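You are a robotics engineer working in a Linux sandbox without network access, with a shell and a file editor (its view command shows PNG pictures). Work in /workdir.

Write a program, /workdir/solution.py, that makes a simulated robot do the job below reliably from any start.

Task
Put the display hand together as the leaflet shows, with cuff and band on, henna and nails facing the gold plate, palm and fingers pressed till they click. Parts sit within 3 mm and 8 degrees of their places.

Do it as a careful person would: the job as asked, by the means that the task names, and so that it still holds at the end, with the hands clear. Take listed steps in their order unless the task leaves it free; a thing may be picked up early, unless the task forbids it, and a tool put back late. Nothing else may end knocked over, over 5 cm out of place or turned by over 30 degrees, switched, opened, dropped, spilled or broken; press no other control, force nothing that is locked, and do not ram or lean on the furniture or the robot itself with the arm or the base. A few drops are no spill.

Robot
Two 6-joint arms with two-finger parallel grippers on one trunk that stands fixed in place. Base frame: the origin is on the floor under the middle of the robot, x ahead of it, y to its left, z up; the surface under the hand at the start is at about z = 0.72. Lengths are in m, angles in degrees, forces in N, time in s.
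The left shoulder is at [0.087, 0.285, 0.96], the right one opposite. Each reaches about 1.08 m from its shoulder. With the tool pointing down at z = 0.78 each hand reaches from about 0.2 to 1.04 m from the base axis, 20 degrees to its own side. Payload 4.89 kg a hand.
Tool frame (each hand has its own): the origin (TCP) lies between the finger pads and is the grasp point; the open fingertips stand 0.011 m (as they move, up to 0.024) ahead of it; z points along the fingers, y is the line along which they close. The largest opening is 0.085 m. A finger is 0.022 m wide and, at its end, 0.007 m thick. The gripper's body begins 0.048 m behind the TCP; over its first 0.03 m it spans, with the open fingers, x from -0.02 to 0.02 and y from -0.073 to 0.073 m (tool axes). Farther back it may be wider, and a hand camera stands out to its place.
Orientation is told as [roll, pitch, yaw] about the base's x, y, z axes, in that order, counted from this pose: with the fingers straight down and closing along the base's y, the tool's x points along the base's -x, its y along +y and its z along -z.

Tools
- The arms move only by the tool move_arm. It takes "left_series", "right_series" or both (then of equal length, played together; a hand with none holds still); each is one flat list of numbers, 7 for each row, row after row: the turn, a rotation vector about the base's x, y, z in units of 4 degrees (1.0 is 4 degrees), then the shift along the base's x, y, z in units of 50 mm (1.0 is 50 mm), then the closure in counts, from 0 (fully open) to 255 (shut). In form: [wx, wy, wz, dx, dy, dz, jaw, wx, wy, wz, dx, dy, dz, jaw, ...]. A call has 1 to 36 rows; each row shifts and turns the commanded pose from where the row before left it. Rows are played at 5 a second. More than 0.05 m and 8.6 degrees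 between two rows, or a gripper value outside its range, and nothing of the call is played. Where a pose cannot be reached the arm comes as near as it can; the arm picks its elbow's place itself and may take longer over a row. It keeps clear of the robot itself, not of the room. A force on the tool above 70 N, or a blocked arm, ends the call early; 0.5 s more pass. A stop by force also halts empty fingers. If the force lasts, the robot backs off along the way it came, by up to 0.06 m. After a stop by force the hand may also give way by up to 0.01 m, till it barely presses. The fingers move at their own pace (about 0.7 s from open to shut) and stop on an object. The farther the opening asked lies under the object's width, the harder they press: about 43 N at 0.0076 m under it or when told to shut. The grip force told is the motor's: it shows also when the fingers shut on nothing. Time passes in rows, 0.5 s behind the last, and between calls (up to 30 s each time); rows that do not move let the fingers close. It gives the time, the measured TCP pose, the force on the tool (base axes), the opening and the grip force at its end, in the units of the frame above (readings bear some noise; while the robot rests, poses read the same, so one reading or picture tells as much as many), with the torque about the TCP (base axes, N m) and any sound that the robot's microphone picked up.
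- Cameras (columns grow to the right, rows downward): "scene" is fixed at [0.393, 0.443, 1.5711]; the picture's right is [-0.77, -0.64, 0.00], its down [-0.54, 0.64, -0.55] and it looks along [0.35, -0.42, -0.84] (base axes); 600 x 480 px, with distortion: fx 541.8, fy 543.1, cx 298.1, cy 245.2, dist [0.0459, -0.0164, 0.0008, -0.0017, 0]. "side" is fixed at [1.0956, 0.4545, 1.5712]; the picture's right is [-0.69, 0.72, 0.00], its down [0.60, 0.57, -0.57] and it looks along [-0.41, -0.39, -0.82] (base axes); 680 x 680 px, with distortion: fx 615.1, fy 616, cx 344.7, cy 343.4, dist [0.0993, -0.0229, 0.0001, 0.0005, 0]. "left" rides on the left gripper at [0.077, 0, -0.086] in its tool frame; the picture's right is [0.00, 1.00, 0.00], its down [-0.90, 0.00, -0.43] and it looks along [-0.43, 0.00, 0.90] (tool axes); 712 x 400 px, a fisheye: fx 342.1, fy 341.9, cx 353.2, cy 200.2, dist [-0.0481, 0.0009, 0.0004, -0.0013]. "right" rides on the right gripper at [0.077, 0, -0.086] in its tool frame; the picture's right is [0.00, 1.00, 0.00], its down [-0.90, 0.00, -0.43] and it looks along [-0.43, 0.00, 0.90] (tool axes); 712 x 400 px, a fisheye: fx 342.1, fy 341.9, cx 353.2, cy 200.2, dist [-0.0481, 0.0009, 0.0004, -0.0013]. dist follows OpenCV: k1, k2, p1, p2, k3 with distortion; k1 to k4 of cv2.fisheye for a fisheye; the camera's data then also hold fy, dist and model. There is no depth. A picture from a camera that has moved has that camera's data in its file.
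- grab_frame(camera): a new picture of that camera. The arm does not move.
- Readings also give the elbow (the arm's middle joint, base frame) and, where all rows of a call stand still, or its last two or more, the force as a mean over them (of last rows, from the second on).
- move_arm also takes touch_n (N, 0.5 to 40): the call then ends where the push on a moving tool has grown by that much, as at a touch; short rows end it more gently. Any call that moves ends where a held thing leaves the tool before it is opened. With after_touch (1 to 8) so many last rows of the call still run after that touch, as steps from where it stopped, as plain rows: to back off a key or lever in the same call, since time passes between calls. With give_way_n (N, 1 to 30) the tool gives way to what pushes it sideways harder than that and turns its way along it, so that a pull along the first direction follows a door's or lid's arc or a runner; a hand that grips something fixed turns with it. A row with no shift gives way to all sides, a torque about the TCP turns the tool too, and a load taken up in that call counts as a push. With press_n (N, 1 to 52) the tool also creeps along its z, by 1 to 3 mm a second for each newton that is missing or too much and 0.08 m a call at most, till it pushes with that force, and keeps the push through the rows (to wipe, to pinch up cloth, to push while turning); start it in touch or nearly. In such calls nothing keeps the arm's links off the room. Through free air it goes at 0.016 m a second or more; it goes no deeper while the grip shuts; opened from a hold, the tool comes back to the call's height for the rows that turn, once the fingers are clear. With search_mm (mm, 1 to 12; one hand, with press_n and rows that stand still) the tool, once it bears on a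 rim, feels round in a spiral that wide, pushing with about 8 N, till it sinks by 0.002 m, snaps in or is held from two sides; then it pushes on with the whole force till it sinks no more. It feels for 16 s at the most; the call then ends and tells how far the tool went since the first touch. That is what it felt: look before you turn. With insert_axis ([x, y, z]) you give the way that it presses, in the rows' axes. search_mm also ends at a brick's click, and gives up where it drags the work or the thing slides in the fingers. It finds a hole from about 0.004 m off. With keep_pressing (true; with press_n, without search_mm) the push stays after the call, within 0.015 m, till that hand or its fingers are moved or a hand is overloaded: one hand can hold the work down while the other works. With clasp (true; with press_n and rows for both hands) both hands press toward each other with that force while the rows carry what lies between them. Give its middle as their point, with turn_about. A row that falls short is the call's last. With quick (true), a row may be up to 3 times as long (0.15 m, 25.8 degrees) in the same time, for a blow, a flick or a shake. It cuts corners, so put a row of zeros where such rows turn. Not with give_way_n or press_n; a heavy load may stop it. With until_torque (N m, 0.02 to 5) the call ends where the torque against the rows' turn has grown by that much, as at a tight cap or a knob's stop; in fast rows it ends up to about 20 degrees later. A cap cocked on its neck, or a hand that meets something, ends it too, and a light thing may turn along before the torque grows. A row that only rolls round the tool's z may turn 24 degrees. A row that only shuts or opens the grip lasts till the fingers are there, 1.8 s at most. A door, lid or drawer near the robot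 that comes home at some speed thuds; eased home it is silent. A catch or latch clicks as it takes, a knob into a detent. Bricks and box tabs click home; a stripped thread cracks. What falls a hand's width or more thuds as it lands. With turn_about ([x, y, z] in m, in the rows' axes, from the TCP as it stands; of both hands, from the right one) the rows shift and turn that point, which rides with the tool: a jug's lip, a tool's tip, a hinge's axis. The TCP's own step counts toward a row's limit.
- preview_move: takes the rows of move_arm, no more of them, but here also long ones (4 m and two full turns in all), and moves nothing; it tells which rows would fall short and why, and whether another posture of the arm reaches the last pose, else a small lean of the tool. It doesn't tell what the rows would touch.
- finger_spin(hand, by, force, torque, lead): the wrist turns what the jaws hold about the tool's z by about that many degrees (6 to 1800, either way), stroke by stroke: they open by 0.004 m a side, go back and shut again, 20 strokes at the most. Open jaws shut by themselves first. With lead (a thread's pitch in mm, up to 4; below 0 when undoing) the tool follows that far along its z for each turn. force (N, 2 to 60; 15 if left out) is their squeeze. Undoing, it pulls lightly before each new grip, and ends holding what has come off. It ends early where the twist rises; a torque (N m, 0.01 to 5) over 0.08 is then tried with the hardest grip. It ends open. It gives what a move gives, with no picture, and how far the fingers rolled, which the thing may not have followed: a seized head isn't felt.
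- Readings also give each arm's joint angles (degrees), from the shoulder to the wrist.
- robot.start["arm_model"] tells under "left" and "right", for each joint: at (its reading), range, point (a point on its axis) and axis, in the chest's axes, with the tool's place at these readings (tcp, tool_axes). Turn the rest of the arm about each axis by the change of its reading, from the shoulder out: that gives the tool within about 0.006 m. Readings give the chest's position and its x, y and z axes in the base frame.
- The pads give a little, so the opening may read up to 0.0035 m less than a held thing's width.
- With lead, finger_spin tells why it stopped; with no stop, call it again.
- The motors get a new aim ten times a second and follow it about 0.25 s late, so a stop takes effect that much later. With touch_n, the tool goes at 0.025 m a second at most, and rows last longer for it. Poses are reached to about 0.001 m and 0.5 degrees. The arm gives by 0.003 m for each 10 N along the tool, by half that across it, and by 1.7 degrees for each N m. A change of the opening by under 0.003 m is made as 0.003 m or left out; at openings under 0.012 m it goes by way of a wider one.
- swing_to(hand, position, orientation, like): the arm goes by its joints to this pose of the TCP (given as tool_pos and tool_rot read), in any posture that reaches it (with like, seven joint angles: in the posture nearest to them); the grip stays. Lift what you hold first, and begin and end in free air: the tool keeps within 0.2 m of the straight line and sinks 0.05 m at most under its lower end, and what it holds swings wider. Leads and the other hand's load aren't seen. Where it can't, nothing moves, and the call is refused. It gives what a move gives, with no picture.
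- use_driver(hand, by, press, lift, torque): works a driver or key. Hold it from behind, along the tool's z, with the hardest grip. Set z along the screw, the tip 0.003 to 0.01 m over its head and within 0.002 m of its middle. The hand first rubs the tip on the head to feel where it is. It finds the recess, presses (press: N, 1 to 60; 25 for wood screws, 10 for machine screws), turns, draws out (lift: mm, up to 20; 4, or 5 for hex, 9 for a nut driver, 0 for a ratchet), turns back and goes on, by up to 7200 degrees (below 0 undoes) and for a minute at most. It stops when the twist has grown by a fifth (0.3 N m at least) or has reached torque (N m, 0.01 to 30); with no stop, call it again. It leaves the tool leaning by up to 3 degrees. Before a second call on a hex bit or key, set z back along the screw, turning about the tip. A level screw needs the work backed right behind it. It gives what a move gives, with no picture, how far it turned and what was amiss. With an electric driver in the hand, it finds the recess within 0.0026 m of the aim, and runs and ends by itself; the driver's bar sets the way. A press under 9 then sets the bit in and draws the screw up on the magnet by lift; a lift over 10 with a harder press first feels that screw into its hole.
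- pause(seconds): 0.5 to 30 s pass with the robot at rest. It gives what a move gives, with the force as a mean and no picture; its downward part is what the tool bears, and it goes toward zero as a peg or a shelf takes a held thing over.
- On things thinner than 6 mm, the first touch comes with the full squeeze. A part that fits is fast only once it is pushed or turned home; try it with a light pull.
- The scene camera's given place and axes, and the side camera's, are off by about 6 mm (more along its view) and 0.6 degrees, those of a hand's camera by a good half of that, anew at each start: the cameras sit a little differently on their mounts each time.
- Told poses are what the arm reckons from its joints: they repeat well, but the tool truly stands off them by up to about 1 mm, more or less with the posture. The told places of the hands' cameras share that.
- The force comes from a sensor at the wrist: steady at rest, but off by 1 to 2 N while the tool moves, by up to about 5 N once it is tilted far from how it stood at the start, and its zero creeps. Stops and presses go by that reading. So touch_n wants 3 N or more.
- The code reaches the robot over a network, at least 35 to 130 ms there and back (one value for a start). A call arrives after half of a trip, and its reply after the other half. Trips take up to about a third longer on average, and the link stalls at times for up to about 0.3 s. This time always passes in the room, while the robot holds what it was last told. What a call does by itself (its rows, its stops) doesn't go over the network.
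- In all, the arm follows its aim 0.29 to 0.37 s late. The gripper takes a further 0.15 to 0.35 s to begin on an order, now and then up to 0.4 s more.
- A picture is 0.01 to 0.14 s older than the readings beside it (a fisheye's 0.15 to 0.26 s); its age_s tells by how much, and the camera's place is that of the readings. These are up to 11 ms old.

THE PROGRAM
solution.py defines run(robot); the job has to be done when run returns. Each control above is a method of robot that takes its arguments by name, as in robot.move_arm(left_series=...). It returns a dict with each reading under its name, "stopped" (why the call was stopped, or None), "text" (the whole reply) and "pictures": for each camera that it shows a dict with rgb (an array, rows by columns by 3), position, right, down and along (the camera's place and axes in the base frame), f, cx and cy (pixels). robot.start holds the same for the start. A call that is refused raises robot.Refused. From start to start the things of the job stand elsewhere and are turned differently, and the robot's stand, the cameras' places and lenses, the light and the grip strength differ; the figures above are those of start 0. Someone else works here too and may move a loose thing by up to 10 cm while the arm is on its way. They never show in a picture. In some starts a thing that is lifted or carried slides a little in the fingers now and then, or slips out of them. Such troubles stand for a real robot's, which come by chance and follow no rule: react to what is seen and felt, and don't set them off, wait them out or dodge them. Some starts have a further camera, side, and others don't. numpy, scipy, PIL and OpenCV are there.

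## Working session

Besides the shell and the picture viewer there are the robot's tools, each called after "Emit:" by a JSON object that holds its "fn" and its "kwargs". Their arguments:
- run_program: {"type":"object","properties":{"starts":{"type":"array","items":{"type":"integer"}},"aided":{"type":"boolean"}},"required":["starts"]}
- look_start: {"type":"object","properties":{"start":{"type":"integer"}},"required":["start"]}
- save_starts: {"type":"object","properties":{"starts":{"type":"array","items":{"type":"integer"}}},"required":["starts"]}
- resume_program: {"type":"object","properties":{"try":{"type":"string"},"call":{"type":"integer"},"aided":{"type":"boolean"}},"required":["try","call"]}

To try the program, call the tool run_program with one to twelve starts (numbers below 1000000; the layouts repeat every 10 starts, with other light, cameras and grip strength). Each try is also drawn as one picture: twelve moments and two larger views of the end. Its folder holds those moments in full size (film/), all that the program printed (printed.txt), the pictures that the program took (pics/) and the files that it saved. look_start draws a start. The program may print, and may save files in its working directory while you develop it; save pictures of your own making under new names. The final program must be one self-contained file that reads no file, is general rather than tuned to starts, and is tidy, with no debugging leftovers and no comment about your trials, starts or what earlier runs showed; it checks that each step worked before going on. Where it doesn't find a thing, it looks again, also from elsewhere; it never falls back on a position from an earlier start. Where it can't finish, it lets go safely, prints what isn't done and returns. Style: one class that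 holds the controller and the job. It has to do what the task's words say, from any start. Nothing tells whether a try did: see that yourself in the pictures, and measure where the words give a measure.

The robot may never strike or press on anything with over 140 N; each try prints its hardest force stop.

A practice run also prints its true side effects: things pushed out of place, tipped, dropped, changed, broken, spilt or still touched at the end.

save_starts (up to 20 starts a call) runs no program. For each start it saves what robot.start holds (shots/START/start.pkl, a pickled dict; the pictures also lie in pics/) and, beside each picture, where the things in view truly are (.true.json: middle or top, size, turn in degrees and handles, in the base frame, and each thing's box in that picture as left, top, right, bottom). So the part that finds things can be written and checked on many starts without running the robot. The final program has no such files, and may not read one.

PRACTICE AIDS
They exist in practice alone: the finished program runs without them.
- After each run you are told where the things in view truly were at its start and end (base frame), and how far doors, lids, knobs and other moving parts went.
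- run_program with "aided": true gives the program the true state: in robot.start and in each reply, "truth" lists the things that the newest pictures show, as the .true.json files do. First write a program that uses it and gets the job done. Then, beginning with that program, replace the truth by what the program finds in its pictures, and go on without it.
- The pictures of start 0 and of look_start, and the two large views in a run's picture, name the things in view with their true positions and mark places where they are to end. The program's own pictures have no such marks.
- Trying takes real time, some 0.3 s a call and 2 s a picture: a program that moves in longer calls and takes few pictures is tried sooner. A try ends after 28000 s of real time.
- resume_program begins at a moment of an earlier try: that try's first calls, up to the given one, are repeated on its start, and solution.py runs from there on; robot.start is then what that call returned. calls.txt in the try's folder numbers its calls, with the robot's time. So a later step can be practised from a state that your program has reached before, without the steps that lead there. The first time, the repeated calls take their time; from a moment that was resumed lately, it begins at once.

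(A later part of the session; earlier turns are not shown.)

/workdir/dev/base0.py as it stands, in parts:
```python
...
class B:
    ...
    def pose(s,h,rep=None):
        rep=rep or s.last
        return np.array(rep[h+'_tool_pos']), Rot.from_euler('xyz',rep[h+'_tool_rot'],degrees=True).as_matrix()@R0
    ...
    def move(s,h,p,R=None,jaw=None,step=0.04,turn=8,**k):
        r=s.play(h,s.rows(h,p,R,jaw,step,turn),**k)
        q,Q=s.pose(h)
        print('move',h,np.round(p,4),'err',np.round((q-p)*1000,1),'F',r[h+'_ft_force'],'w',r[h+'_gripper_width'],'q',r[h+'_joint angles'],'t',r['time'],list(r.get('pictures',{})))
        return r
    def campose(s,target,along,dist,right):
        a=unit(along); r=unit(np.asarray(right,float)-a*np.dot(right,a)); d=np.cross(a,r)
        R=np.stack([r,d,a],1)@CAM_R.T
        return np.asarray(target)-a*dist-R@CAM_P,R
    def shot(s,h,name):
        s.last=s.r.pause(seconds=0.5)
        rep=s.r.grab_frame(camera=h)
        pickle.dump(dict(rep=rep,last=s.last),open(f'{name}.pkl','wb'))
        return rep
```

```bash
cd /workdir && ls runs/ runs/002_start0 runs/002_start0/pics; head -c 5000 runs/002_start0/printed.txt | tail -c 2800; head -20 runs/002_start0/calls.txt | cut -c1-200
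```

```text
runs/:
002_start0

runs/002_start0:
calls.txt
film
film.png
l_00.pkl
l_01.pkl
l_02.pkl
l_03.pkl
l_10.pkl
l_11.pkl
l_12.pkl
l_13.pkl
l_20.pkl
l_21.pkl
l_22.pkl
l_23.pkl
l_all.pkl
pics
printed.txt
solution.py

runs/002_start0/pics:
000_left.json
000_left.png
000_right.json
000_right.png
000_scene.json
000_scene.png
000_side.json
000_side.png
003_left.json
003_left.png
007_left.json
007_left.png
010_left.json
010_left.png
014_left.json
014_left.png
017_left.json
017_left.png
021_left.json
021_left.png
024_left.json
024_left.png
028_left.json
028_left.png
031_left.json
031_left.png
035_left.json
035_left.png
038_left.json
038_left.png
041_left.json
041_left.png
045_left.json
045_left.png
77]
right_tool_pos: [0.6343, -0.2051, 1.0676]
right_tool_rot: [0.0, 0.0, 0.0]
right_ft_force: [-0.2, 0.1, -0.1]
right_moment: [-0.01, -0.02, 0.0]
right_gripper_width: 0.0851
right_gripper_force: 0.1
right_joint angles: [7.9, 15.2, 0.0, 83.7, 98.9, 90.0, 7.9]
right_elbow: [0.1689, -0.3981, 1.3701]
left joints allow a turn about the tool's z of: [300.0, -50.0]
chest position: [0.0002, 0.0, 0.96]
chest axes: [[1.0, -0.0001, -0.0001], [0.0001, 1.0, -0.0001], [0.0001, 0.0001, 1.0]]
dict_keys(['stopped', 'text', 'time', 'left_tool_pos', 'left_tool_rot', 'left_ft_force', 'left_moment', 'left_gripper_width', 'left_gripper_force', 'left_joint angles', 'left_elbow', 'right_tool_pos', 'right_tool_rot', 'right_ft_force', 'right_moment', 'right_gripper_width', 'right_gripper_force', 'right_joint angles', 'right_elbow', "left joints allow a turn about the tool's z of", 'chest position', 'chest axes', 'truth', 'pictures'])
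taken
dict_keys(['stopped', 'text', 'taken', 'truth', 'pictures'])
move left [ 0.958  -0.2092  0.907 ] err [-65.2  72.1  20.4] F [-1.1, -1.5, 0.2] w 0.0851 q [12.3, 93.5, 0.0, 1.7, 143.4, 16.5, 139.2] t 6.8 []
move left [ 0.858  -0.2092  0.907 ] err [25.2 57.4 16.4] F [-1.6, -1.5, 0.5] w 0.0851 q [13.4, 94.2, 0.0, 1.1, 146.0, 17.4, 141.7] t 8.9 []
move left [ 0.758  -0.2092  0.907 ] err [-0.1  0.1 -0. ] F [0.3, -1.2, 0.4] w 0.0851 q [19.7, 74.0, 0.0, 48.6, 182.9, 22.5, 152.3] t 11.6 []
move left [ 0.658  -0.2092  0.907 ] err [ 0.5 -0.2 -0.1] F [-0.8, -1.8, 0.3] w 0.0851 q [22.4, 64.5, 0.0, 71.2, 199.3, 24.9, 155.8] t 14.1 []
STOP stopped in row 6 (left hand): the arm was blocked; the commanded pose is now the measured one
move left [ 0.958  -0.1562  0.8343] err [-162.   -29.8   42. ] F [-1.1, -1.2, 0.3] w 0.0851 q [17.2, 79.9, 0.0, 39.9, 175.3, 19.6, 147.0] t 16.9 []
STOP stopped in row 3 (left hand): the arm was blocked (forearm on something outside); the commanded pose is now the measured one
move left [ 0.858  -0.1562  0.8343] err [-39.1 -23.2  42.4] F [-1.3, -2.4, 0.7] w 0.0851 q [16.2, 83.3, 0.0, 32.3, 170.0, 18.5, 144.3] t 19.3 []
STOP stopped in row 2 (left hand): the arm was blocked; the commanded pose is now the measured one
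move left [ 0.758  -0.1562  0.8343] err [ 53.1 -20.9  40.5] F [-1.0, -2.1, 0.4] w 0.0851 q [16.3, 82.1, 0.0, 35.7, 173.9, 18.8, 145.9] t 21.4 []
move left [ 0.658  -0.1562  0.8343] err [1.4 1.2 1.5] F [-0.4, -2.3, 0.0] w 0.0851 q [18.2, 68.7, 0.0, 76.0, 204.3, 21.3, 151.2] t 24.1 []
STOP stopped in row 7 (left hand): the arm was blocked; the commanded pose is now the measured one
move left [ 0.958  -0.1105  0.7838] err [-127.4  -21.    22.5] F [-1.7, -1.8, 0.2] w 0.0851 q [13.6, 77.2, 0.0, 45.8, 152.6, 23.7, 122.2] t 27.1 []
move left [ 0.858  -0.1105  0.7838] err [-0.5  0.7 -1. ] F [-1.6, -1.9, 0.6] w 0.0851 q [12.61 3.9 s move_arm
2 5.0 s pause
3 5.1 s grab_frame
4 6.8 s move_arm
5 7.9 s pause
6 8.0 s grab_frame
7 8.9 s move_arm
8 10.0 s pause
9 10.1 s grab_frame
10 11.6 s move_arm
11 12.7 s pause
12 12.8 s grab_frame
13 14.1 s move_arm
14 15.2 s pause
15 15.2 s grab_frame
16 16.9 s move_arm
17 18.0 s pause
18 18.1 s grab_frame
19 19.3 s move_arm
20 20.4 s pause
```

View /workdir/runs/002_start0/film.png

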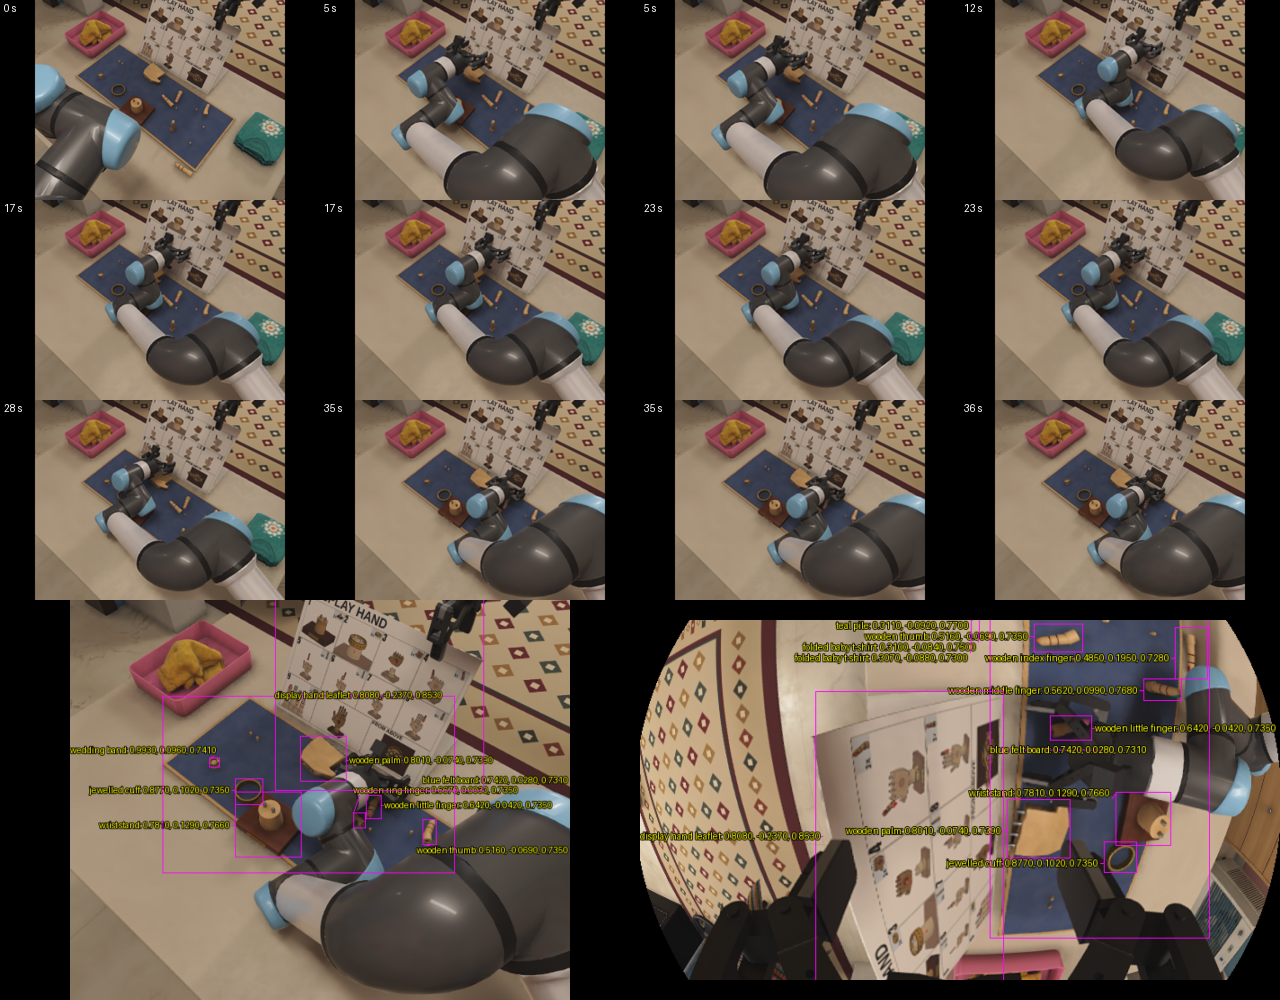

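```bash
cd /workdir && cat > dev/vis.py <<'E'
import numpy as np, cv2, pickle, json
def project(cam,P):
    P=np.asarray(P,float)
    d=P-np.asarray(cam['position'])
    x=d@np.asarray(cam['right']);y=d@np.asarray(cam['down']);z=d@np.asarray(cam['along'])
    k=cam['dist']
    if cam['model']=='fisheye':
        r=np.hypot(x,y)+1e-12; th=np.arctan2(r,z); t2=th*th
        s=th*(1+t2*(k[0]+t2*(k[1]+t2*(k[2]+t2*k[3]))))/r
        u,v=x*s,y*s
    else:
        a,b=x/z,y/z; r2=a*a+b*b; g=1+r2*(k[0]+r2*(k[1]+r2*k[4]))
        u=a*g+2*k[2]*a*b+k[3]*(r2+2*a*a); v=b*g+k[2]*(r2+2*b*b)+2*k[3]*a*b
    return np.stack([cam['f']*u+cam['cx'],cam['fy']*v+cam['cy']],-1)
def plane(cam,o,ex,ey,w,h,res):
    U,V=np.meshgrid((np.arange(int(w/res))+.5)*res-w/2,(np.arange(int(h/res))+.5)*res-h/2)
    P=np.asarray(o)+U[...,None]*np.asarray(ex)+V[...,None]*np.asarray(ey)
    uv=project(cam,P).astype(np.float32)
    return cv2.remap(np.ascontiguousarray(cam['rgb'][...,::-1]),uv[...,0],uv[...,1],cv2.INTER_CUBIC)
def load(f):
    d=pickle.load(open(f,'rb'))
    return list(d['rep']['pictures'].values())[0]
def loadpic(f):
    c=json.load(open(f.replace('.png','.json'))); c['rgb']=np.ascontiguousarray(cv2.imread(f)[...,::-1])
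    for k in ('position','right','down','along','dist'): c[k]=np.array(c[k])
    return c
def grid(ims,n):
    H=max(i.shape[0] for i in ims);W=max(i.shape[1] for i in ims)
    ims=[cv2.copyMakeBorder(i,0,H-i.shape[0],0,W-i.shape[1],0) for i in ims]
    while len(ims)%n: ims.append(np.zeros_like(ims[0]))
    return np.vstack([np.hstack(ims[i:i+n]) for i in range(0,len(ims),n)])
E
cd dev && python3 -c "
from vis import *
up=np.array([0,-0.193,0.265]);up/=np.linalg.norm(up);c=np.array([0.808,-0.237,0.853])
d='../runs/002_start0/'
cells=[('00',.15,.06),('01',.05,.06),('02',-.05,.06),('03',-.15,.06),('00',.15,-.03),('21',.05,-.03),('12',-.05,-.03),('13',-.15,-.03),('21',.15,-.12),('21',.05,-.12),('22',-.05,-.12),('23',-.15,-.12)]
ims=[plane(load(d+f'l_{n}.pkl'),c+up*v+[u,0,0],[-1,0,0],-up,0.13,0.115,0.0003) for n,u,v in cells]
cv2.imwrite('../w/leaf.png',grid(ims,4))
"
```

```text
(no output)
```

View /workdir/w/leaf.png

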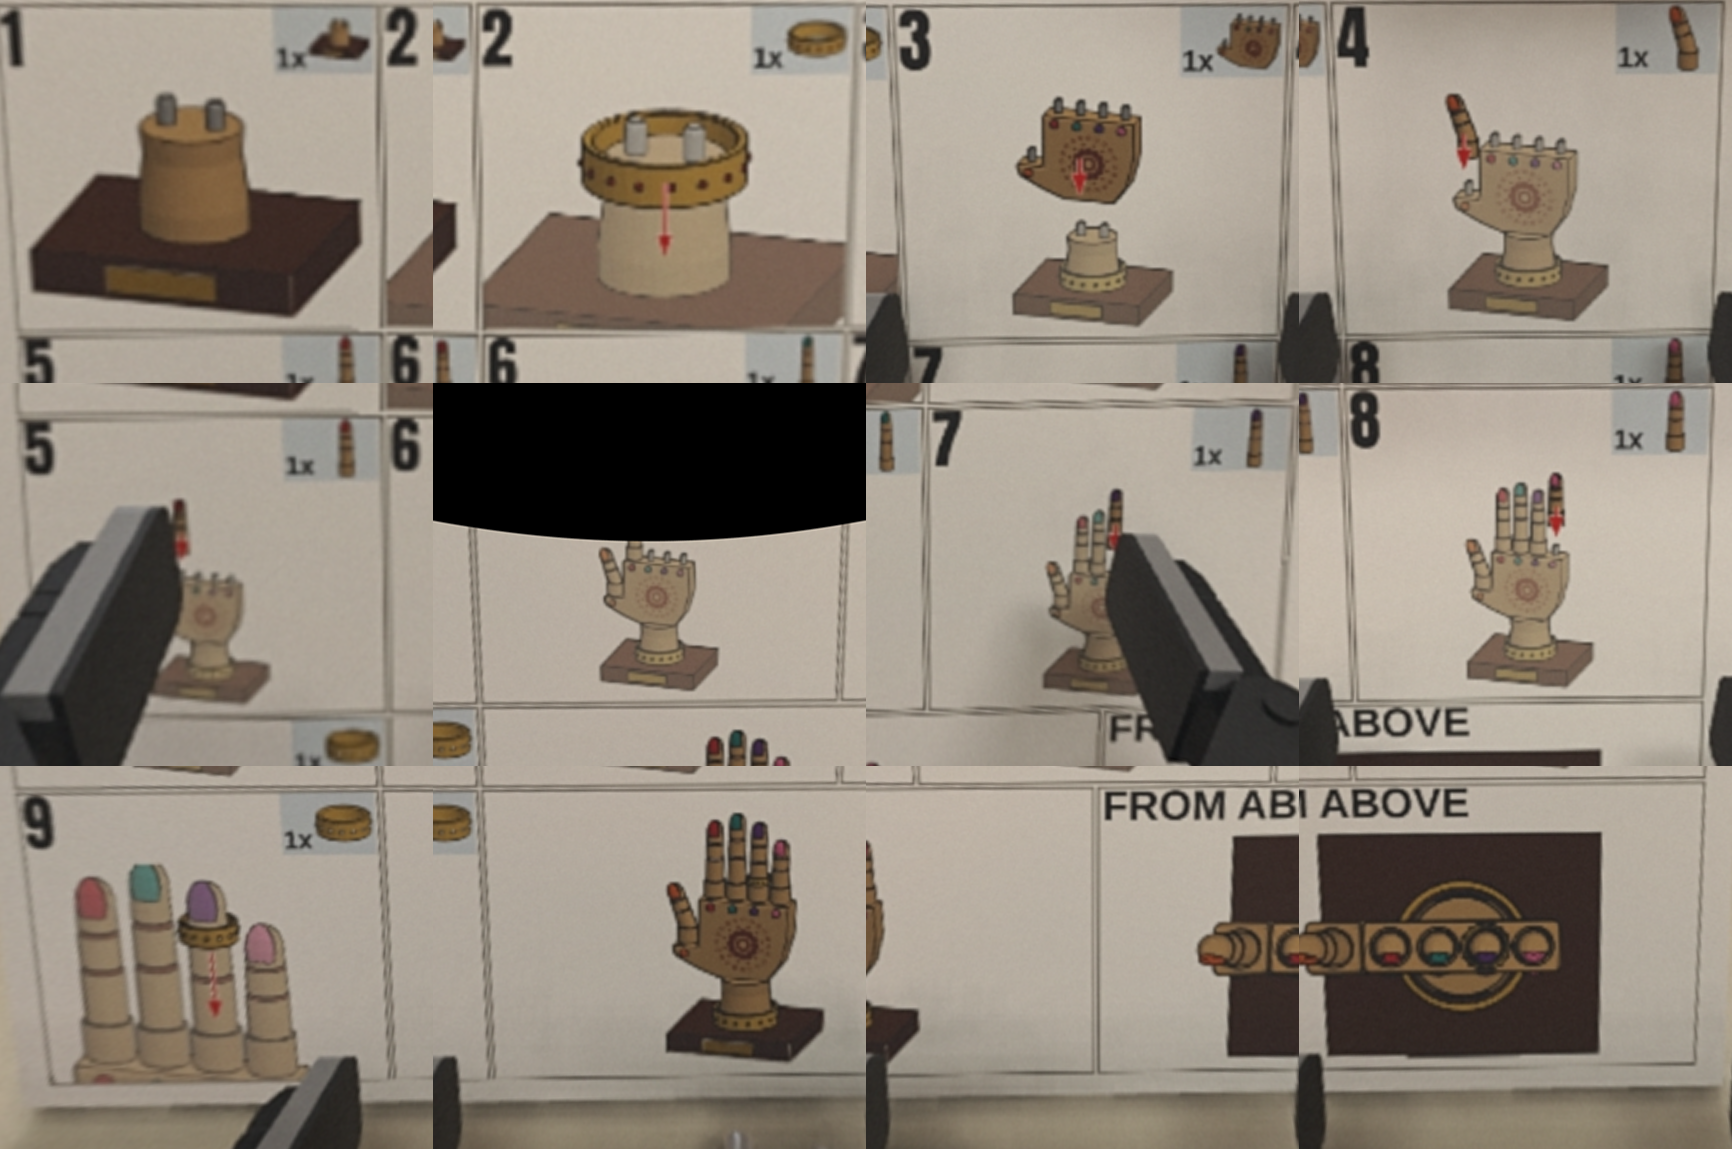

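```bash
cd /workdir
cat > dev/kin.py <<'E'
def fk(h,q):
    q1,q2,_,q4,q5,q6,q7=np.radians(q)
    f=np.array([np.cos(q1),-np.sin(q1),0]); l=np.array([np.sin(q1),np.cos(q1),0]); z=np.array([0,0,1.])
    b=np.array([0.06,0.42,0.96])
    e=b+0.425*(np.sin(q2)*f+np.cos(q2)*z)-0.007*l
    w1=e+0.392*(np.sin(q2+q4)*f+np.cos(q2+q4)*z)
    w2=w1-0.127*l; ph=q2+q4-q5
    a=np.cos(ph)*f-np.sin(ph)*z; n=np.cos(ph)*z+np.sin(ph)*f
    w3=w2+0.1*a; tz=-n*np.sin(q6)-l*np.cos(q6)
    tx=-a*np.cos(q7)+np.cross(tz,a)*np.sin(q7)
    R=np.stack([tx,np.cross(tz,tx),tz],1); pts=np.array([b,e,w1,w2,w3,w3+0.242*tz])
    if h=='right':
        M=np.diag([1.,-1,1]); R=M@R@M; pts=pts@M
    return pts,R
def ik(h,p,R,flip=1):
    if h=='right':
        M=np.diag([1.,-1,1]); R=M@R@M; p=M@p
    tz=R[:,2]; w3=p-0.242*tz-[0.06,0.42,0.96]
    r=np.hypot(*w3[:2])
    if r<0.15: return None
    psi=np.arctan2(w3[1],w3[0])+np.arcsin(0.134/r)
    f=np.array([np.cos(psi),np.sin(psi),0]); l=np.array([-np.sin(psi),np.cos(psi),0]); z=np.array([0,0,1.])
    q6=flip*np.arccos(np.clip(-tz@l,-1,1))
    ph=np.arctan2(-flip*tz@f,-flip*tz[2]); a=np.cos(ph)*f-np.sin(ph)*z
    q7=np.arctan2(R[:,0]@np.cross(tz,a),-R[:,0]@a)
    w=w3-0.1*a; u,v=w@f,w[2]
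    c=(u*u+v*v-0.425**2-0.392**2)/(2*0.425*0.392)
    if abs(c)>1: return None
    q4=np.arccos(c); q2=np.arctan2(u,v)-np.arctan2(0.392*np.sin(q4),0.425+0.392*c)
    q5=(q2+q4-ph+np.radians(76))%(2*np.pi)-np.radians(76)
    return np.degrees([-psi,q2,0,q4,q5,q6,q7])
E
cat > /tmp/t.py <<'E'
exec(open('/workdir/dev/base0.py').read()); exec(open('/workdir/dev/kin.py').read())
import glob
np.set_printoptions(precision=4,suppress=True,linewidth=200)
for f in sorted(glob.glob('/workdir/runs/002_start0/l_*.pkl'))[::3]:
    d=pickle.load(open(f,'rb'))['last']
    for h in ('left','right'):
        p,R=B.pose(None,h,d); pts,Q=fk(h,d[h+'_joint angles'])
        print(h,pts[-1]-p,np.degrees(Rot.from_matrix(Q@R.T).magnitude()).round(2),ik(h,p,R),d[h+'_joint angles'])
for s in range(20):
    if s==11: continue
    d=pickle.load(open(f'/workdir/shots/{s}/start.pkl','rb'))
    o=[]
    for h in ('left','right'):
        p,R=B.pose(None,h,d); c=d['pictures'][h]
        o+= [R.T@(c['position']-p),R.T@c['along'],c['f'],c['cx'],c['cy']]
    print(s,*o,d['arm_model']['left']['point'][0],list(d['pictures'])[3:])
E
python3 /tmp/t.py
```

```text
left [ 0.0004  0.0009 -0.0002] 0.09 None [12.3, 93.6, 0.0, 1.5, 143.3, 16.5, 139.3]
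right [ 0.0002 -0.0001 -0.0001] 0.0 [ 7.9106 15.1744  0.     83.716  98.8904 90.      7.9106] [7.9, 15.2, 0.0, 83.7, 98.9, 90.0, 7.9]
left [ 0.0004 -0.      0.0008] 0.12 [ 22.4072  64.4172   0.      71.1704 198.7803  24.7893 155.4152] [22.4, 64.4, 0.0, 71.1, 198.8, 24.8, 155.4]
right [ 0.0003 -0.0001 -0.0001] 0.0 [ 7.9119 15.1616  0.     83.7326 98.8941 90.      7.9119] [7.9, 15.2, 0.0, 83.7, 98.9, 90.0, 7.9]
left [-0.0002 -0.0007 -0.0006] 0.05 [ 16.2469  82.0526   0.      35.7868 173.7791  18.7409 145.6938] [16.3, 82.2, 0.0, 35.6, 173.9, 18.8, 145.9]
right [ 0.0006 -0.0002 -0.0002] 0.0 [ 7.9253 15.1257  0.     83.7639 98.8896 90.      7.9253] [7.9, 15.2, 0.0, 83.7, 98.9, 90.0, 7.9]
left [-0.0003  0.0001 -0.0008] 0.12 [ 12.6113  77.461    0.      42.313  142.0943  30.1637 115.6627] [12.6, 77.5, 0.0, 42.3, 141.9, 30.1, 115.5]
right [ 0.0002 -0.0002  0.0001] 0.0 [ 7.9201 15.1834  0.     83.734  98.9174 90.      7.9201] [7.9, 15.2, 0.0, 83.7, 98.9, 90.0, 7.9]
left [-0.0004 -0.0003 -0.0006] 0.07 [  6.6747  59.4724   0.      66.5415 158.2387  12.5591 122.854 ] [6.7, 59.5, 0.0, 66.6, 158.4, 12.6, 123.0]
right [ 0.0004  0.0001 -0.0001] 0.0 [ 7.8942 15.1391  0.     83.7615 98.9006 90.      7.8942] [7.9, 15.2, 0.0, 83.7, 98.9, 90.0, 7.9]
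0 [ 0.076   0.0011 -0.0857] [-0.4286  0.0016  0.9035] 342.1 353.2 200.2 [ 0.0767  0.0009 -0.0867] [-0.4283  0.0013  0.9036] 342.1 353.2 200.2 [0.06, 0.42, 0.0] ['side']
1 [ 0.0763  0.001  -0.0863] [-0.4293 -0.0004  0.9032] 342.1 353.2 200.2 [ 0.0767  0.0007 -0.0867] [-0.4298 -0.0004  0.9029] 342.1 353.2 200.2 [0.06, 0.42, 0.0] ['side']
2 [ 0.0764  0.0011 -0.0859] [-0.4303  0.0001  0.9026] 342.1 353.2 200.2 [ 0.0763  0.0013 -0.0866] [-0.4301  0.0006  0.9028] 342.1 353.2 200.2 [0.06, 0.42, 0.0] ['side']
3 [ 0.076   0.0009 -0.0863] [-0.4302 -0.0009  0.9028] 342.1 353.2 200.2 [ 0.0766  0.0009 -0.0866] [-0.4307 -0.0016  0.9024] 342.1 353.2 200.2 [0.06, 0.42, 0.0] ['side']
4 [ 0.0763  0.0012 -0.0859] [-0.4304 -0.0013  0.9026] 342.1 353.2 200.2 [ 0.0762  0.0009 -0.0866] [-0.4307 -0.0014  0.9025] 342.1 353.2 200.2 [0.06, 0.42, 0.0] ['side']
5 [ 0.0761  0.001  -0.0861] [-0.429   0.0004  0.9033] 342.1 353.2 200.2 [ 0.0763  0.0013 -0.0868] [-0.4296 -0.0006  0.903 ] 342.1 353.2 200.2 [0.06, 0.42, 0.0] ['side']
6 [ 0.0761  0.0007 -0.086 ] [-0.4289  0.0002  0.9034] 342.1 353.2 200.2 [ 0.0767  0.001  -0.0866] [-0.429   0.0008  0.9034] 342.1 353.2 200.2 [0.06, 0.42, 0.0] ['side']
7 [ 0.0761  0.001  -0.0861] [-0.4316 -0.0004  0.9021] 342.1 353.2 200.2 [ 0.0766  0.0012 -0.0865] [-0.4313  0.      0.9022] 342.1 353.2 200.2 [0.06, 0.42, 0.0] ['side']
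8 [ 0.076   0.0008 -0.0859] [-0.4296  0.0013  0.903 ] 342.1 353.2 200.2 [ 0.0762  0.001  -0.0865] [-0.4304  0.0013  0.9027] 342.1 353.2 200.2 [0.06, 0.42, 0.0] ['side']
9 [ 0.0766  0.0008 -0.0856] [-0.4298 -0.0003  0.903 ] 342.1 353.2 200.2 [ 0.0764  0.001  -0.0867] [-0.4291 -0.0005  0.9034] 342.1 353.2 200.2 [0.06, 0.42, 0.0] ['side']
10 [ 0.0761  0.0013 -0.0859] [-0.4326  0.      0.9017] 342.1 353.2 200.2 [ 0.0764  0.0009 -0.0866] [-0.4314  0.0006  0.9022] 342.1 353.2 200.2 [0.06, 0.42, 0.0] ['side']
12 [ 0.076   0.0009 -0.0858] [-0.4305 -0.001   0.9026] 342.1 353.2 200.2 [ 0.0764  0.0009 -0.0867] [-0.4313  0.0001  0.9022] 342.1 353.2 200.2 [0.06, 0.42, 0.0] ['side']
13 [ 0.0762  0.0009 -0.0857] [-0.4309 -0.0005  0.9023] 342.1 353.2 200.2 [ 0.0763  0.0008 -0.0868] [-0.4298  0.0001  0.903 ] 342.1 353.2 200.2 [0.06, 0.42, 0.0] ['side']
14 [ 0.0763  0.0007 -0.0861] [-0.4302 -0.0012  0.9028] 342.1 353.2 200.2 [ 0.0763  0.0008 -0.0868] [-0.429  -0.002   0.9034] 342.1 353.2 200.2 [0.06, 0.42, 0.0] ['side']
15 [ 0.0763  0.0011 -0.0859] [-0.4303  0.0024  0.9027] 342.1 353.2 200.2 [ 0.0763  0.001  -0.0868] [-0.4299  0.0019  0.9029] 342.1 353.2 200.2 [0.06, 0.42, 0.0] ['side']
16 [ 0.0762  0.0011 -0.0859] [-0.43   -0.0009  0.9028] 342.1 353.2 200.2 [ 0.0765  0.0012 -0.0868] [-0.4289 -0.0023  0.9033] 342.1 353.2 200.2 [0.06, 0.42, 0.0] ['side']
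17 [ 0.0765  0.0009 -0.0859] [-0.4304 -0.0001  0.9027] 342.1 353.2 200.2 [ 0.0766  0.0009 -0.0866] [-0.4289  0.      0.9033] 342.1 353.2 200.2 [0.06, 0.42, 0.0] ['side']
18 [ 0.076   0.0011 -0.086 ] [-0.4302 -0.0008  0.9027] 342.1 353.2 200.2 [ 0.0765  0.001  -0.0868] [-0.4297 -0.0003  0.9029] 342.1 353.2 200.2 [0.06, 0.42, 0.0] ['side']
19 [ 0.0762  0.0012 -0.0858] [-0.4299  0.0002  0.9029] 342.1 353.2 200.2 [ 0.0767  0.0012 -0.0868] [-0.4292 -0.0002  0.9032] 342.1 353.2 200.2 [0.06, 0.42, 0.0] ['side']
```

```bash
cd /workdir && cat > dev/e2.py <<'E'
def run(robot):
    b=B(robot); h='left'
    T={t['name'].split()[1] if t['name'].startswith('wooden') else t['name'].split()[-1]:t for t in robot.start['truth']}
    b.move('right',[0.45,-0.45,1.1])
    for name in ['stand','cuff','band','palm','ring','little','thumb','middle','index']:
        c=np.array(T[name]['centre']); top=T[name]['foot_top_z'][1]
        for k,(az,el) in enumerate([(0,65),(-90,50),(-170,65),(-90,90),(90,60),(0,50)]):
            a=np.radians(az); e=np.radians(el)
            al=np.array([np.cos(a)*np.cos(e),np.sin(a)*np.cos(e),-np.sin(e)])
            for dist in np.arange(0.13,0.3,0.01):
                p,R=b.campose(c,al,dist,[np.sin(a),-np.cos(a),0])
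                R=R@np.diag([1,1,1.])
                if p[2]>(0.83 if name in('stand','middle','ring','cuff') else 0.775): break
            q=ik(h,p,R)
            if q is None or abs(q[6])>174: print('skip',name,k); continue
            p0,Ra=b.pose(h)
            b.move(h,[p0[0],p0[1],max(p0[2],0.86)])
            q0=np.array(b.last[h+'_joint angles']); q1=ik(h,np.array([p[0],p[1],0.86]),R)
            if q1 is None: continue
            pts,Rm=fk(h,(q0+q1)/2); b.move(h,pts[-1],Rm)
            b.move(h,[p[0],p[1],0.86],R)
            b.move(h,p,R); b.shot(h,f'{name}_{k}')
E
cat dev/base0.py dev/kin.py dev/e2.py > solution.py
```

```text
(no output)
```

Emit:
{"fn": "run_program", "kwargs": {"starts": [0], "aided": true}}

```text
start 0: the program ran to its end; ended at 338 s after 235 calls; force stops 2, the hardest at 104 N; side effects: none; picture: runs/003_start0/film.png
truly, at the start (base frame, m): wrist stand middle [0.783, 0.119, 0.766], turned -176.0 degrees; jewelled cuff middle [0.918, 0.098, 0.735], turned -157.0 degrees; wedding band middle [1.041, 0.09, 0.741], turned 179.0 degrees; wooden palm middle [0.848, -0.078, 0.739], turned -10.0 degrees; wooden thumb middle [0.557, -0.072, 0.736], turned 34.0 degrees; wooden index finger middle [0.485, 0.195, 0.728], turned 99.0 degrees; wooden middle finger middle [0.612, 0.096, 0.768], turned 99.0 degrees; wooden ring finger middle [0.715, 0.0, 0.735], turned 73.0 degrees; wooden little finger middle [0.687, -0.045, 0.735], turned 22.0 degrees; display hand leaflet middle [0.808, -0.237, 0.853], turned -179.0 degrees; blue felt board middle [0.79, 0.024, 0.731], turned 179.0 degrees; teal pile middle [0.321, -0.088, 0.77], turned 0.0 degrees
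truly, at the end (base frame, m): wrist stand middle [0.778, 0.124, 0.766], turned -176.0 degrees; jewelled cuff middle [0.912, 0.102, 0.735], turned -157.0 degrees; wedding band middle [1.035, 0.093, 0.741], turned 179.0 degrees; wooden palm middle [0.84, -0.074, 0.739], turned -10.0 degrees; wooden thumb middle [0.55, -0.065, 0.735], turned 34.0 degrees; wooden index finger middle [0.485, 0.195, 0.728], turned 99.0 degrees; wooden middle finger middle [0.606, 0.104, 0.768], turned 98.0 degrees; wooden ring finger middle [0.708, 0.006, 0.735], turned 72.0 degrees; wooden little finger middle [0.68, -0.039, 0.735], turned 21.0 degrees; folded baby t-shirt middle [0.323, -0.082, 0.75], turned 1.0 degrees; teal pile middle [0.329, -0.095, 0.77], turned 0.0 degrees; folded baby t-shirt middle [0.321, -0.086, 0.73], turned -1.0 degrees; blue felt board middle [0.784, 0.03, 0.731], turned 179.0 degrees
 err [-0.3 -1.4 -0.4] F [-1.2, -0.7, 0.9] w 0.0851 q [-28.3, 31.7, 0.0, 131.1, 116.9, 36.7, 37.6] t 304.3 []
move left [0.4847 0.2763 0.86  ] err [ 0.1  0.6 -0.1] F [-1.1, -1.8, -0.2] w 0.0851 q [-28.4, 17.7, 0.0, 130.1, 102.5, 36.8, 38.0] t 306.7 []
move left [0.5106 0.2486 0.8483] err [ 0.1 -0.1 -0.1] F [-1.2, -0.2, 0.7] w 0.0851 q [-12.0, 29.0, 0.0, 104.6, 86.1, 58.2, 23.2] t 308.6 []
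move left [0.5431 0.2052 0.86  ] err [0.3 0.1 0.6] F [-1.1, -0.2, -1.1] w 0.0851 q [4.1, 40.1, 0.0, 79.6, 70.0, 79.1, 9.3] t 310.5 []
move left [0.5431 0.2052 0.777 ] err [-0.6 -0.  -0.6] F [-1.0, -0.5, -0.2] w 0.0851 q [4.2, 46.4, 0.0, 82.6, 79.5, 79.2, 9.0] t 311.8 []
move left [0.5427 0.2052 0.86  ] err [-0.2  0.4  0.2] F [-1.2, -1.0, -1.5] w 0.0851 q [4.2, 39.7, 0.0, 80.2, 70.7, 79.3, 9.1] t 314.2 []
move left [0.5254 0.2195 0.8484] err [-0.5 -0.3 -0.7] F [0.0, -0.3, 0.6] w 0.0851 q [-1.0, 23.8, 0.0, 105.9, 103.5, 72.1, 46.3] t 316.1 []
move left [0.485  0.2277 0.86  ] err [ 0.2 -0.2  0.1] F [-0.2, -0.6, 0.6] w 0.0851 q [-6.2, 7.8, 0.0, 131.4, 136.1, 64.8, 83.1] t 318.0 []
move left [0.485  0.2277 0.7773] err [ 0.   0.1 -0. ] F [0.1, -0.5, 0.9] w 0.0851 q [-6.3, 20.7, 0.0, 134.8, 152.7, 64.7, 82.7] t 319.3 []
move left [0.485 0.228 0.86 ] err [-0.7  0.   0.3] F [-0.3, -0.7, 0.7] w 0.0851 q [-6.3, 7.6, 0.0, 131.8, 136.6, 64.7, 82.8] t 321.9 []
move left [0.4621 0.2035 0.8246] err [ 1.5  0.8 -0.8] F [-0.2, 0.6, -0.3] w 0.0851 q [15.5, 22.1, 0.0, 111.4, 111.4, 98.0, 23.0] t 324.9 []
move left [0.485 0.127 0.86 ] err [-0.5 -0.1 -0.2] F [1.5, 0.0, -1.8] w 0.0851 q [37.3, 36.3, 0.0, 91.4, 86.2, 130.8, -36.4] t 328.1 []
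move left [0.485  0.127  0.7803] err [ 0.3  0.2 -0. ] F [1.9, -1.4, -1.2] w 0.0851 q [37.3, 43.6, 0.0, 93.0, 95.0, 130.9, -36.2] t 329.2 []
move left [0.4853 0.1272 0.86  ] err [ 0.3 -0.3  0. ] F [0.2, -0.4, -1.6] w 0.0851 q [37.3, 36.1, 0.0, 91.5, 86.6, 130.8, -36.7] t 331.5 []
STOP stopped in row 7 (left hand): the force on the tool passed its limit at 104 N (the readings are from after the stop); the commanded pose is now the measured one
move left [0.4972 0.1306 0.7119] err [-3.  -3.6 30.5] F [0.3, 0.3, 4.3] w 0.0851 q [34.9, 38.2, 0.0, 119.3, 160.8, 126.0, -95.7] t 333.7 []
move left [0.4025 0.195  0.86  ] err [-0.2  0.3 -1.1] F [0.9, -1.3, -0.1] w 0.0851 q [29.3, 50.5, 0.0, 153.4, 266.1, 115.9, -166.8] t 336.0 []
move left [0.4025 0.195  0.7754] err [-0.6  0.3 76.1] F [0.8, -1.7, -0.2] w 0.0851 q [29.4, 52.7, 0.0, 152.8, 267.9, 116.1, -166.8] t 336.9 []
```

```bash
cd /workdir/dev && ls ../runs/003_start0/*.pkl | xargs -n1 basename | tr '\n' ' ' && cat > /tmp/v.py <<'E'
import sys; sys.path.insert(0,'/workdir/dev')
from vis import *
import glob
def view(cam,c,half,n=420):
    a=np.asarray(c)-cam['position']; a/=np.linalg.norm(a)
    r=cam['right']-a*(cam['right']@a); r/=np.linalg.norm(r)
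    return plane(cam,c,r,np.cross(a,r),2*half,2*half,2*half/n)
def tile(names,out):
    ims=[]
    for name,half in names:
        for f in sorted(glob.glob(f'/workdir/runs/003_start0/{name}_*.pkl')):
            d=pickle.load(open(f,'rb'))
            t=[t for t in d['rep']['truth'] if name in t['name'].split()]
            if t: ims.append(view(load(f),t[0]['centre'],half))
    cv2.imwrite(out,grid(ims[:12],4))
tile([('stand',0.08),('palm',0.07),('band',0.02)],'/workdir/w/c1.png')
tile([('thumb',0.04),('middle',0.045)],'/workdir/w/c2.png')
tile([('ring',0.045),('index',0.045),('cuff',0.04)],'/workdir/w/c3.png')
E
python3 /tmp/v.py
```

```text
band_0.pkl band_5.pkl cuff_0.pkl cuff_1.pkl cuff_3.pkl cuff_5.pkl index_0.pkl index_1.pkl index_2.pkl index_3.pkl index_4.pkl index_5.pkl little_0.pkl little_1.pkl little_3.pkl little_5.pkl middle_0.pkl middle_1.pkl middle_2.pkl middle_3.pkl middle_4.pkl middle_5.pkl palm_0.pkl palm_1.pkl palm_3.pkl palm_5.pkl ring_0.pkl ring_1.pkl ring_3.pkl ring_5.pkl stand_0.pkl stand_1.pkl stand_3.pkl stand_5.pkl thumb_0.pkl thumb_1.pkl thumb_2.pkl thumb_3.pkl thumb_5.pkl 
```

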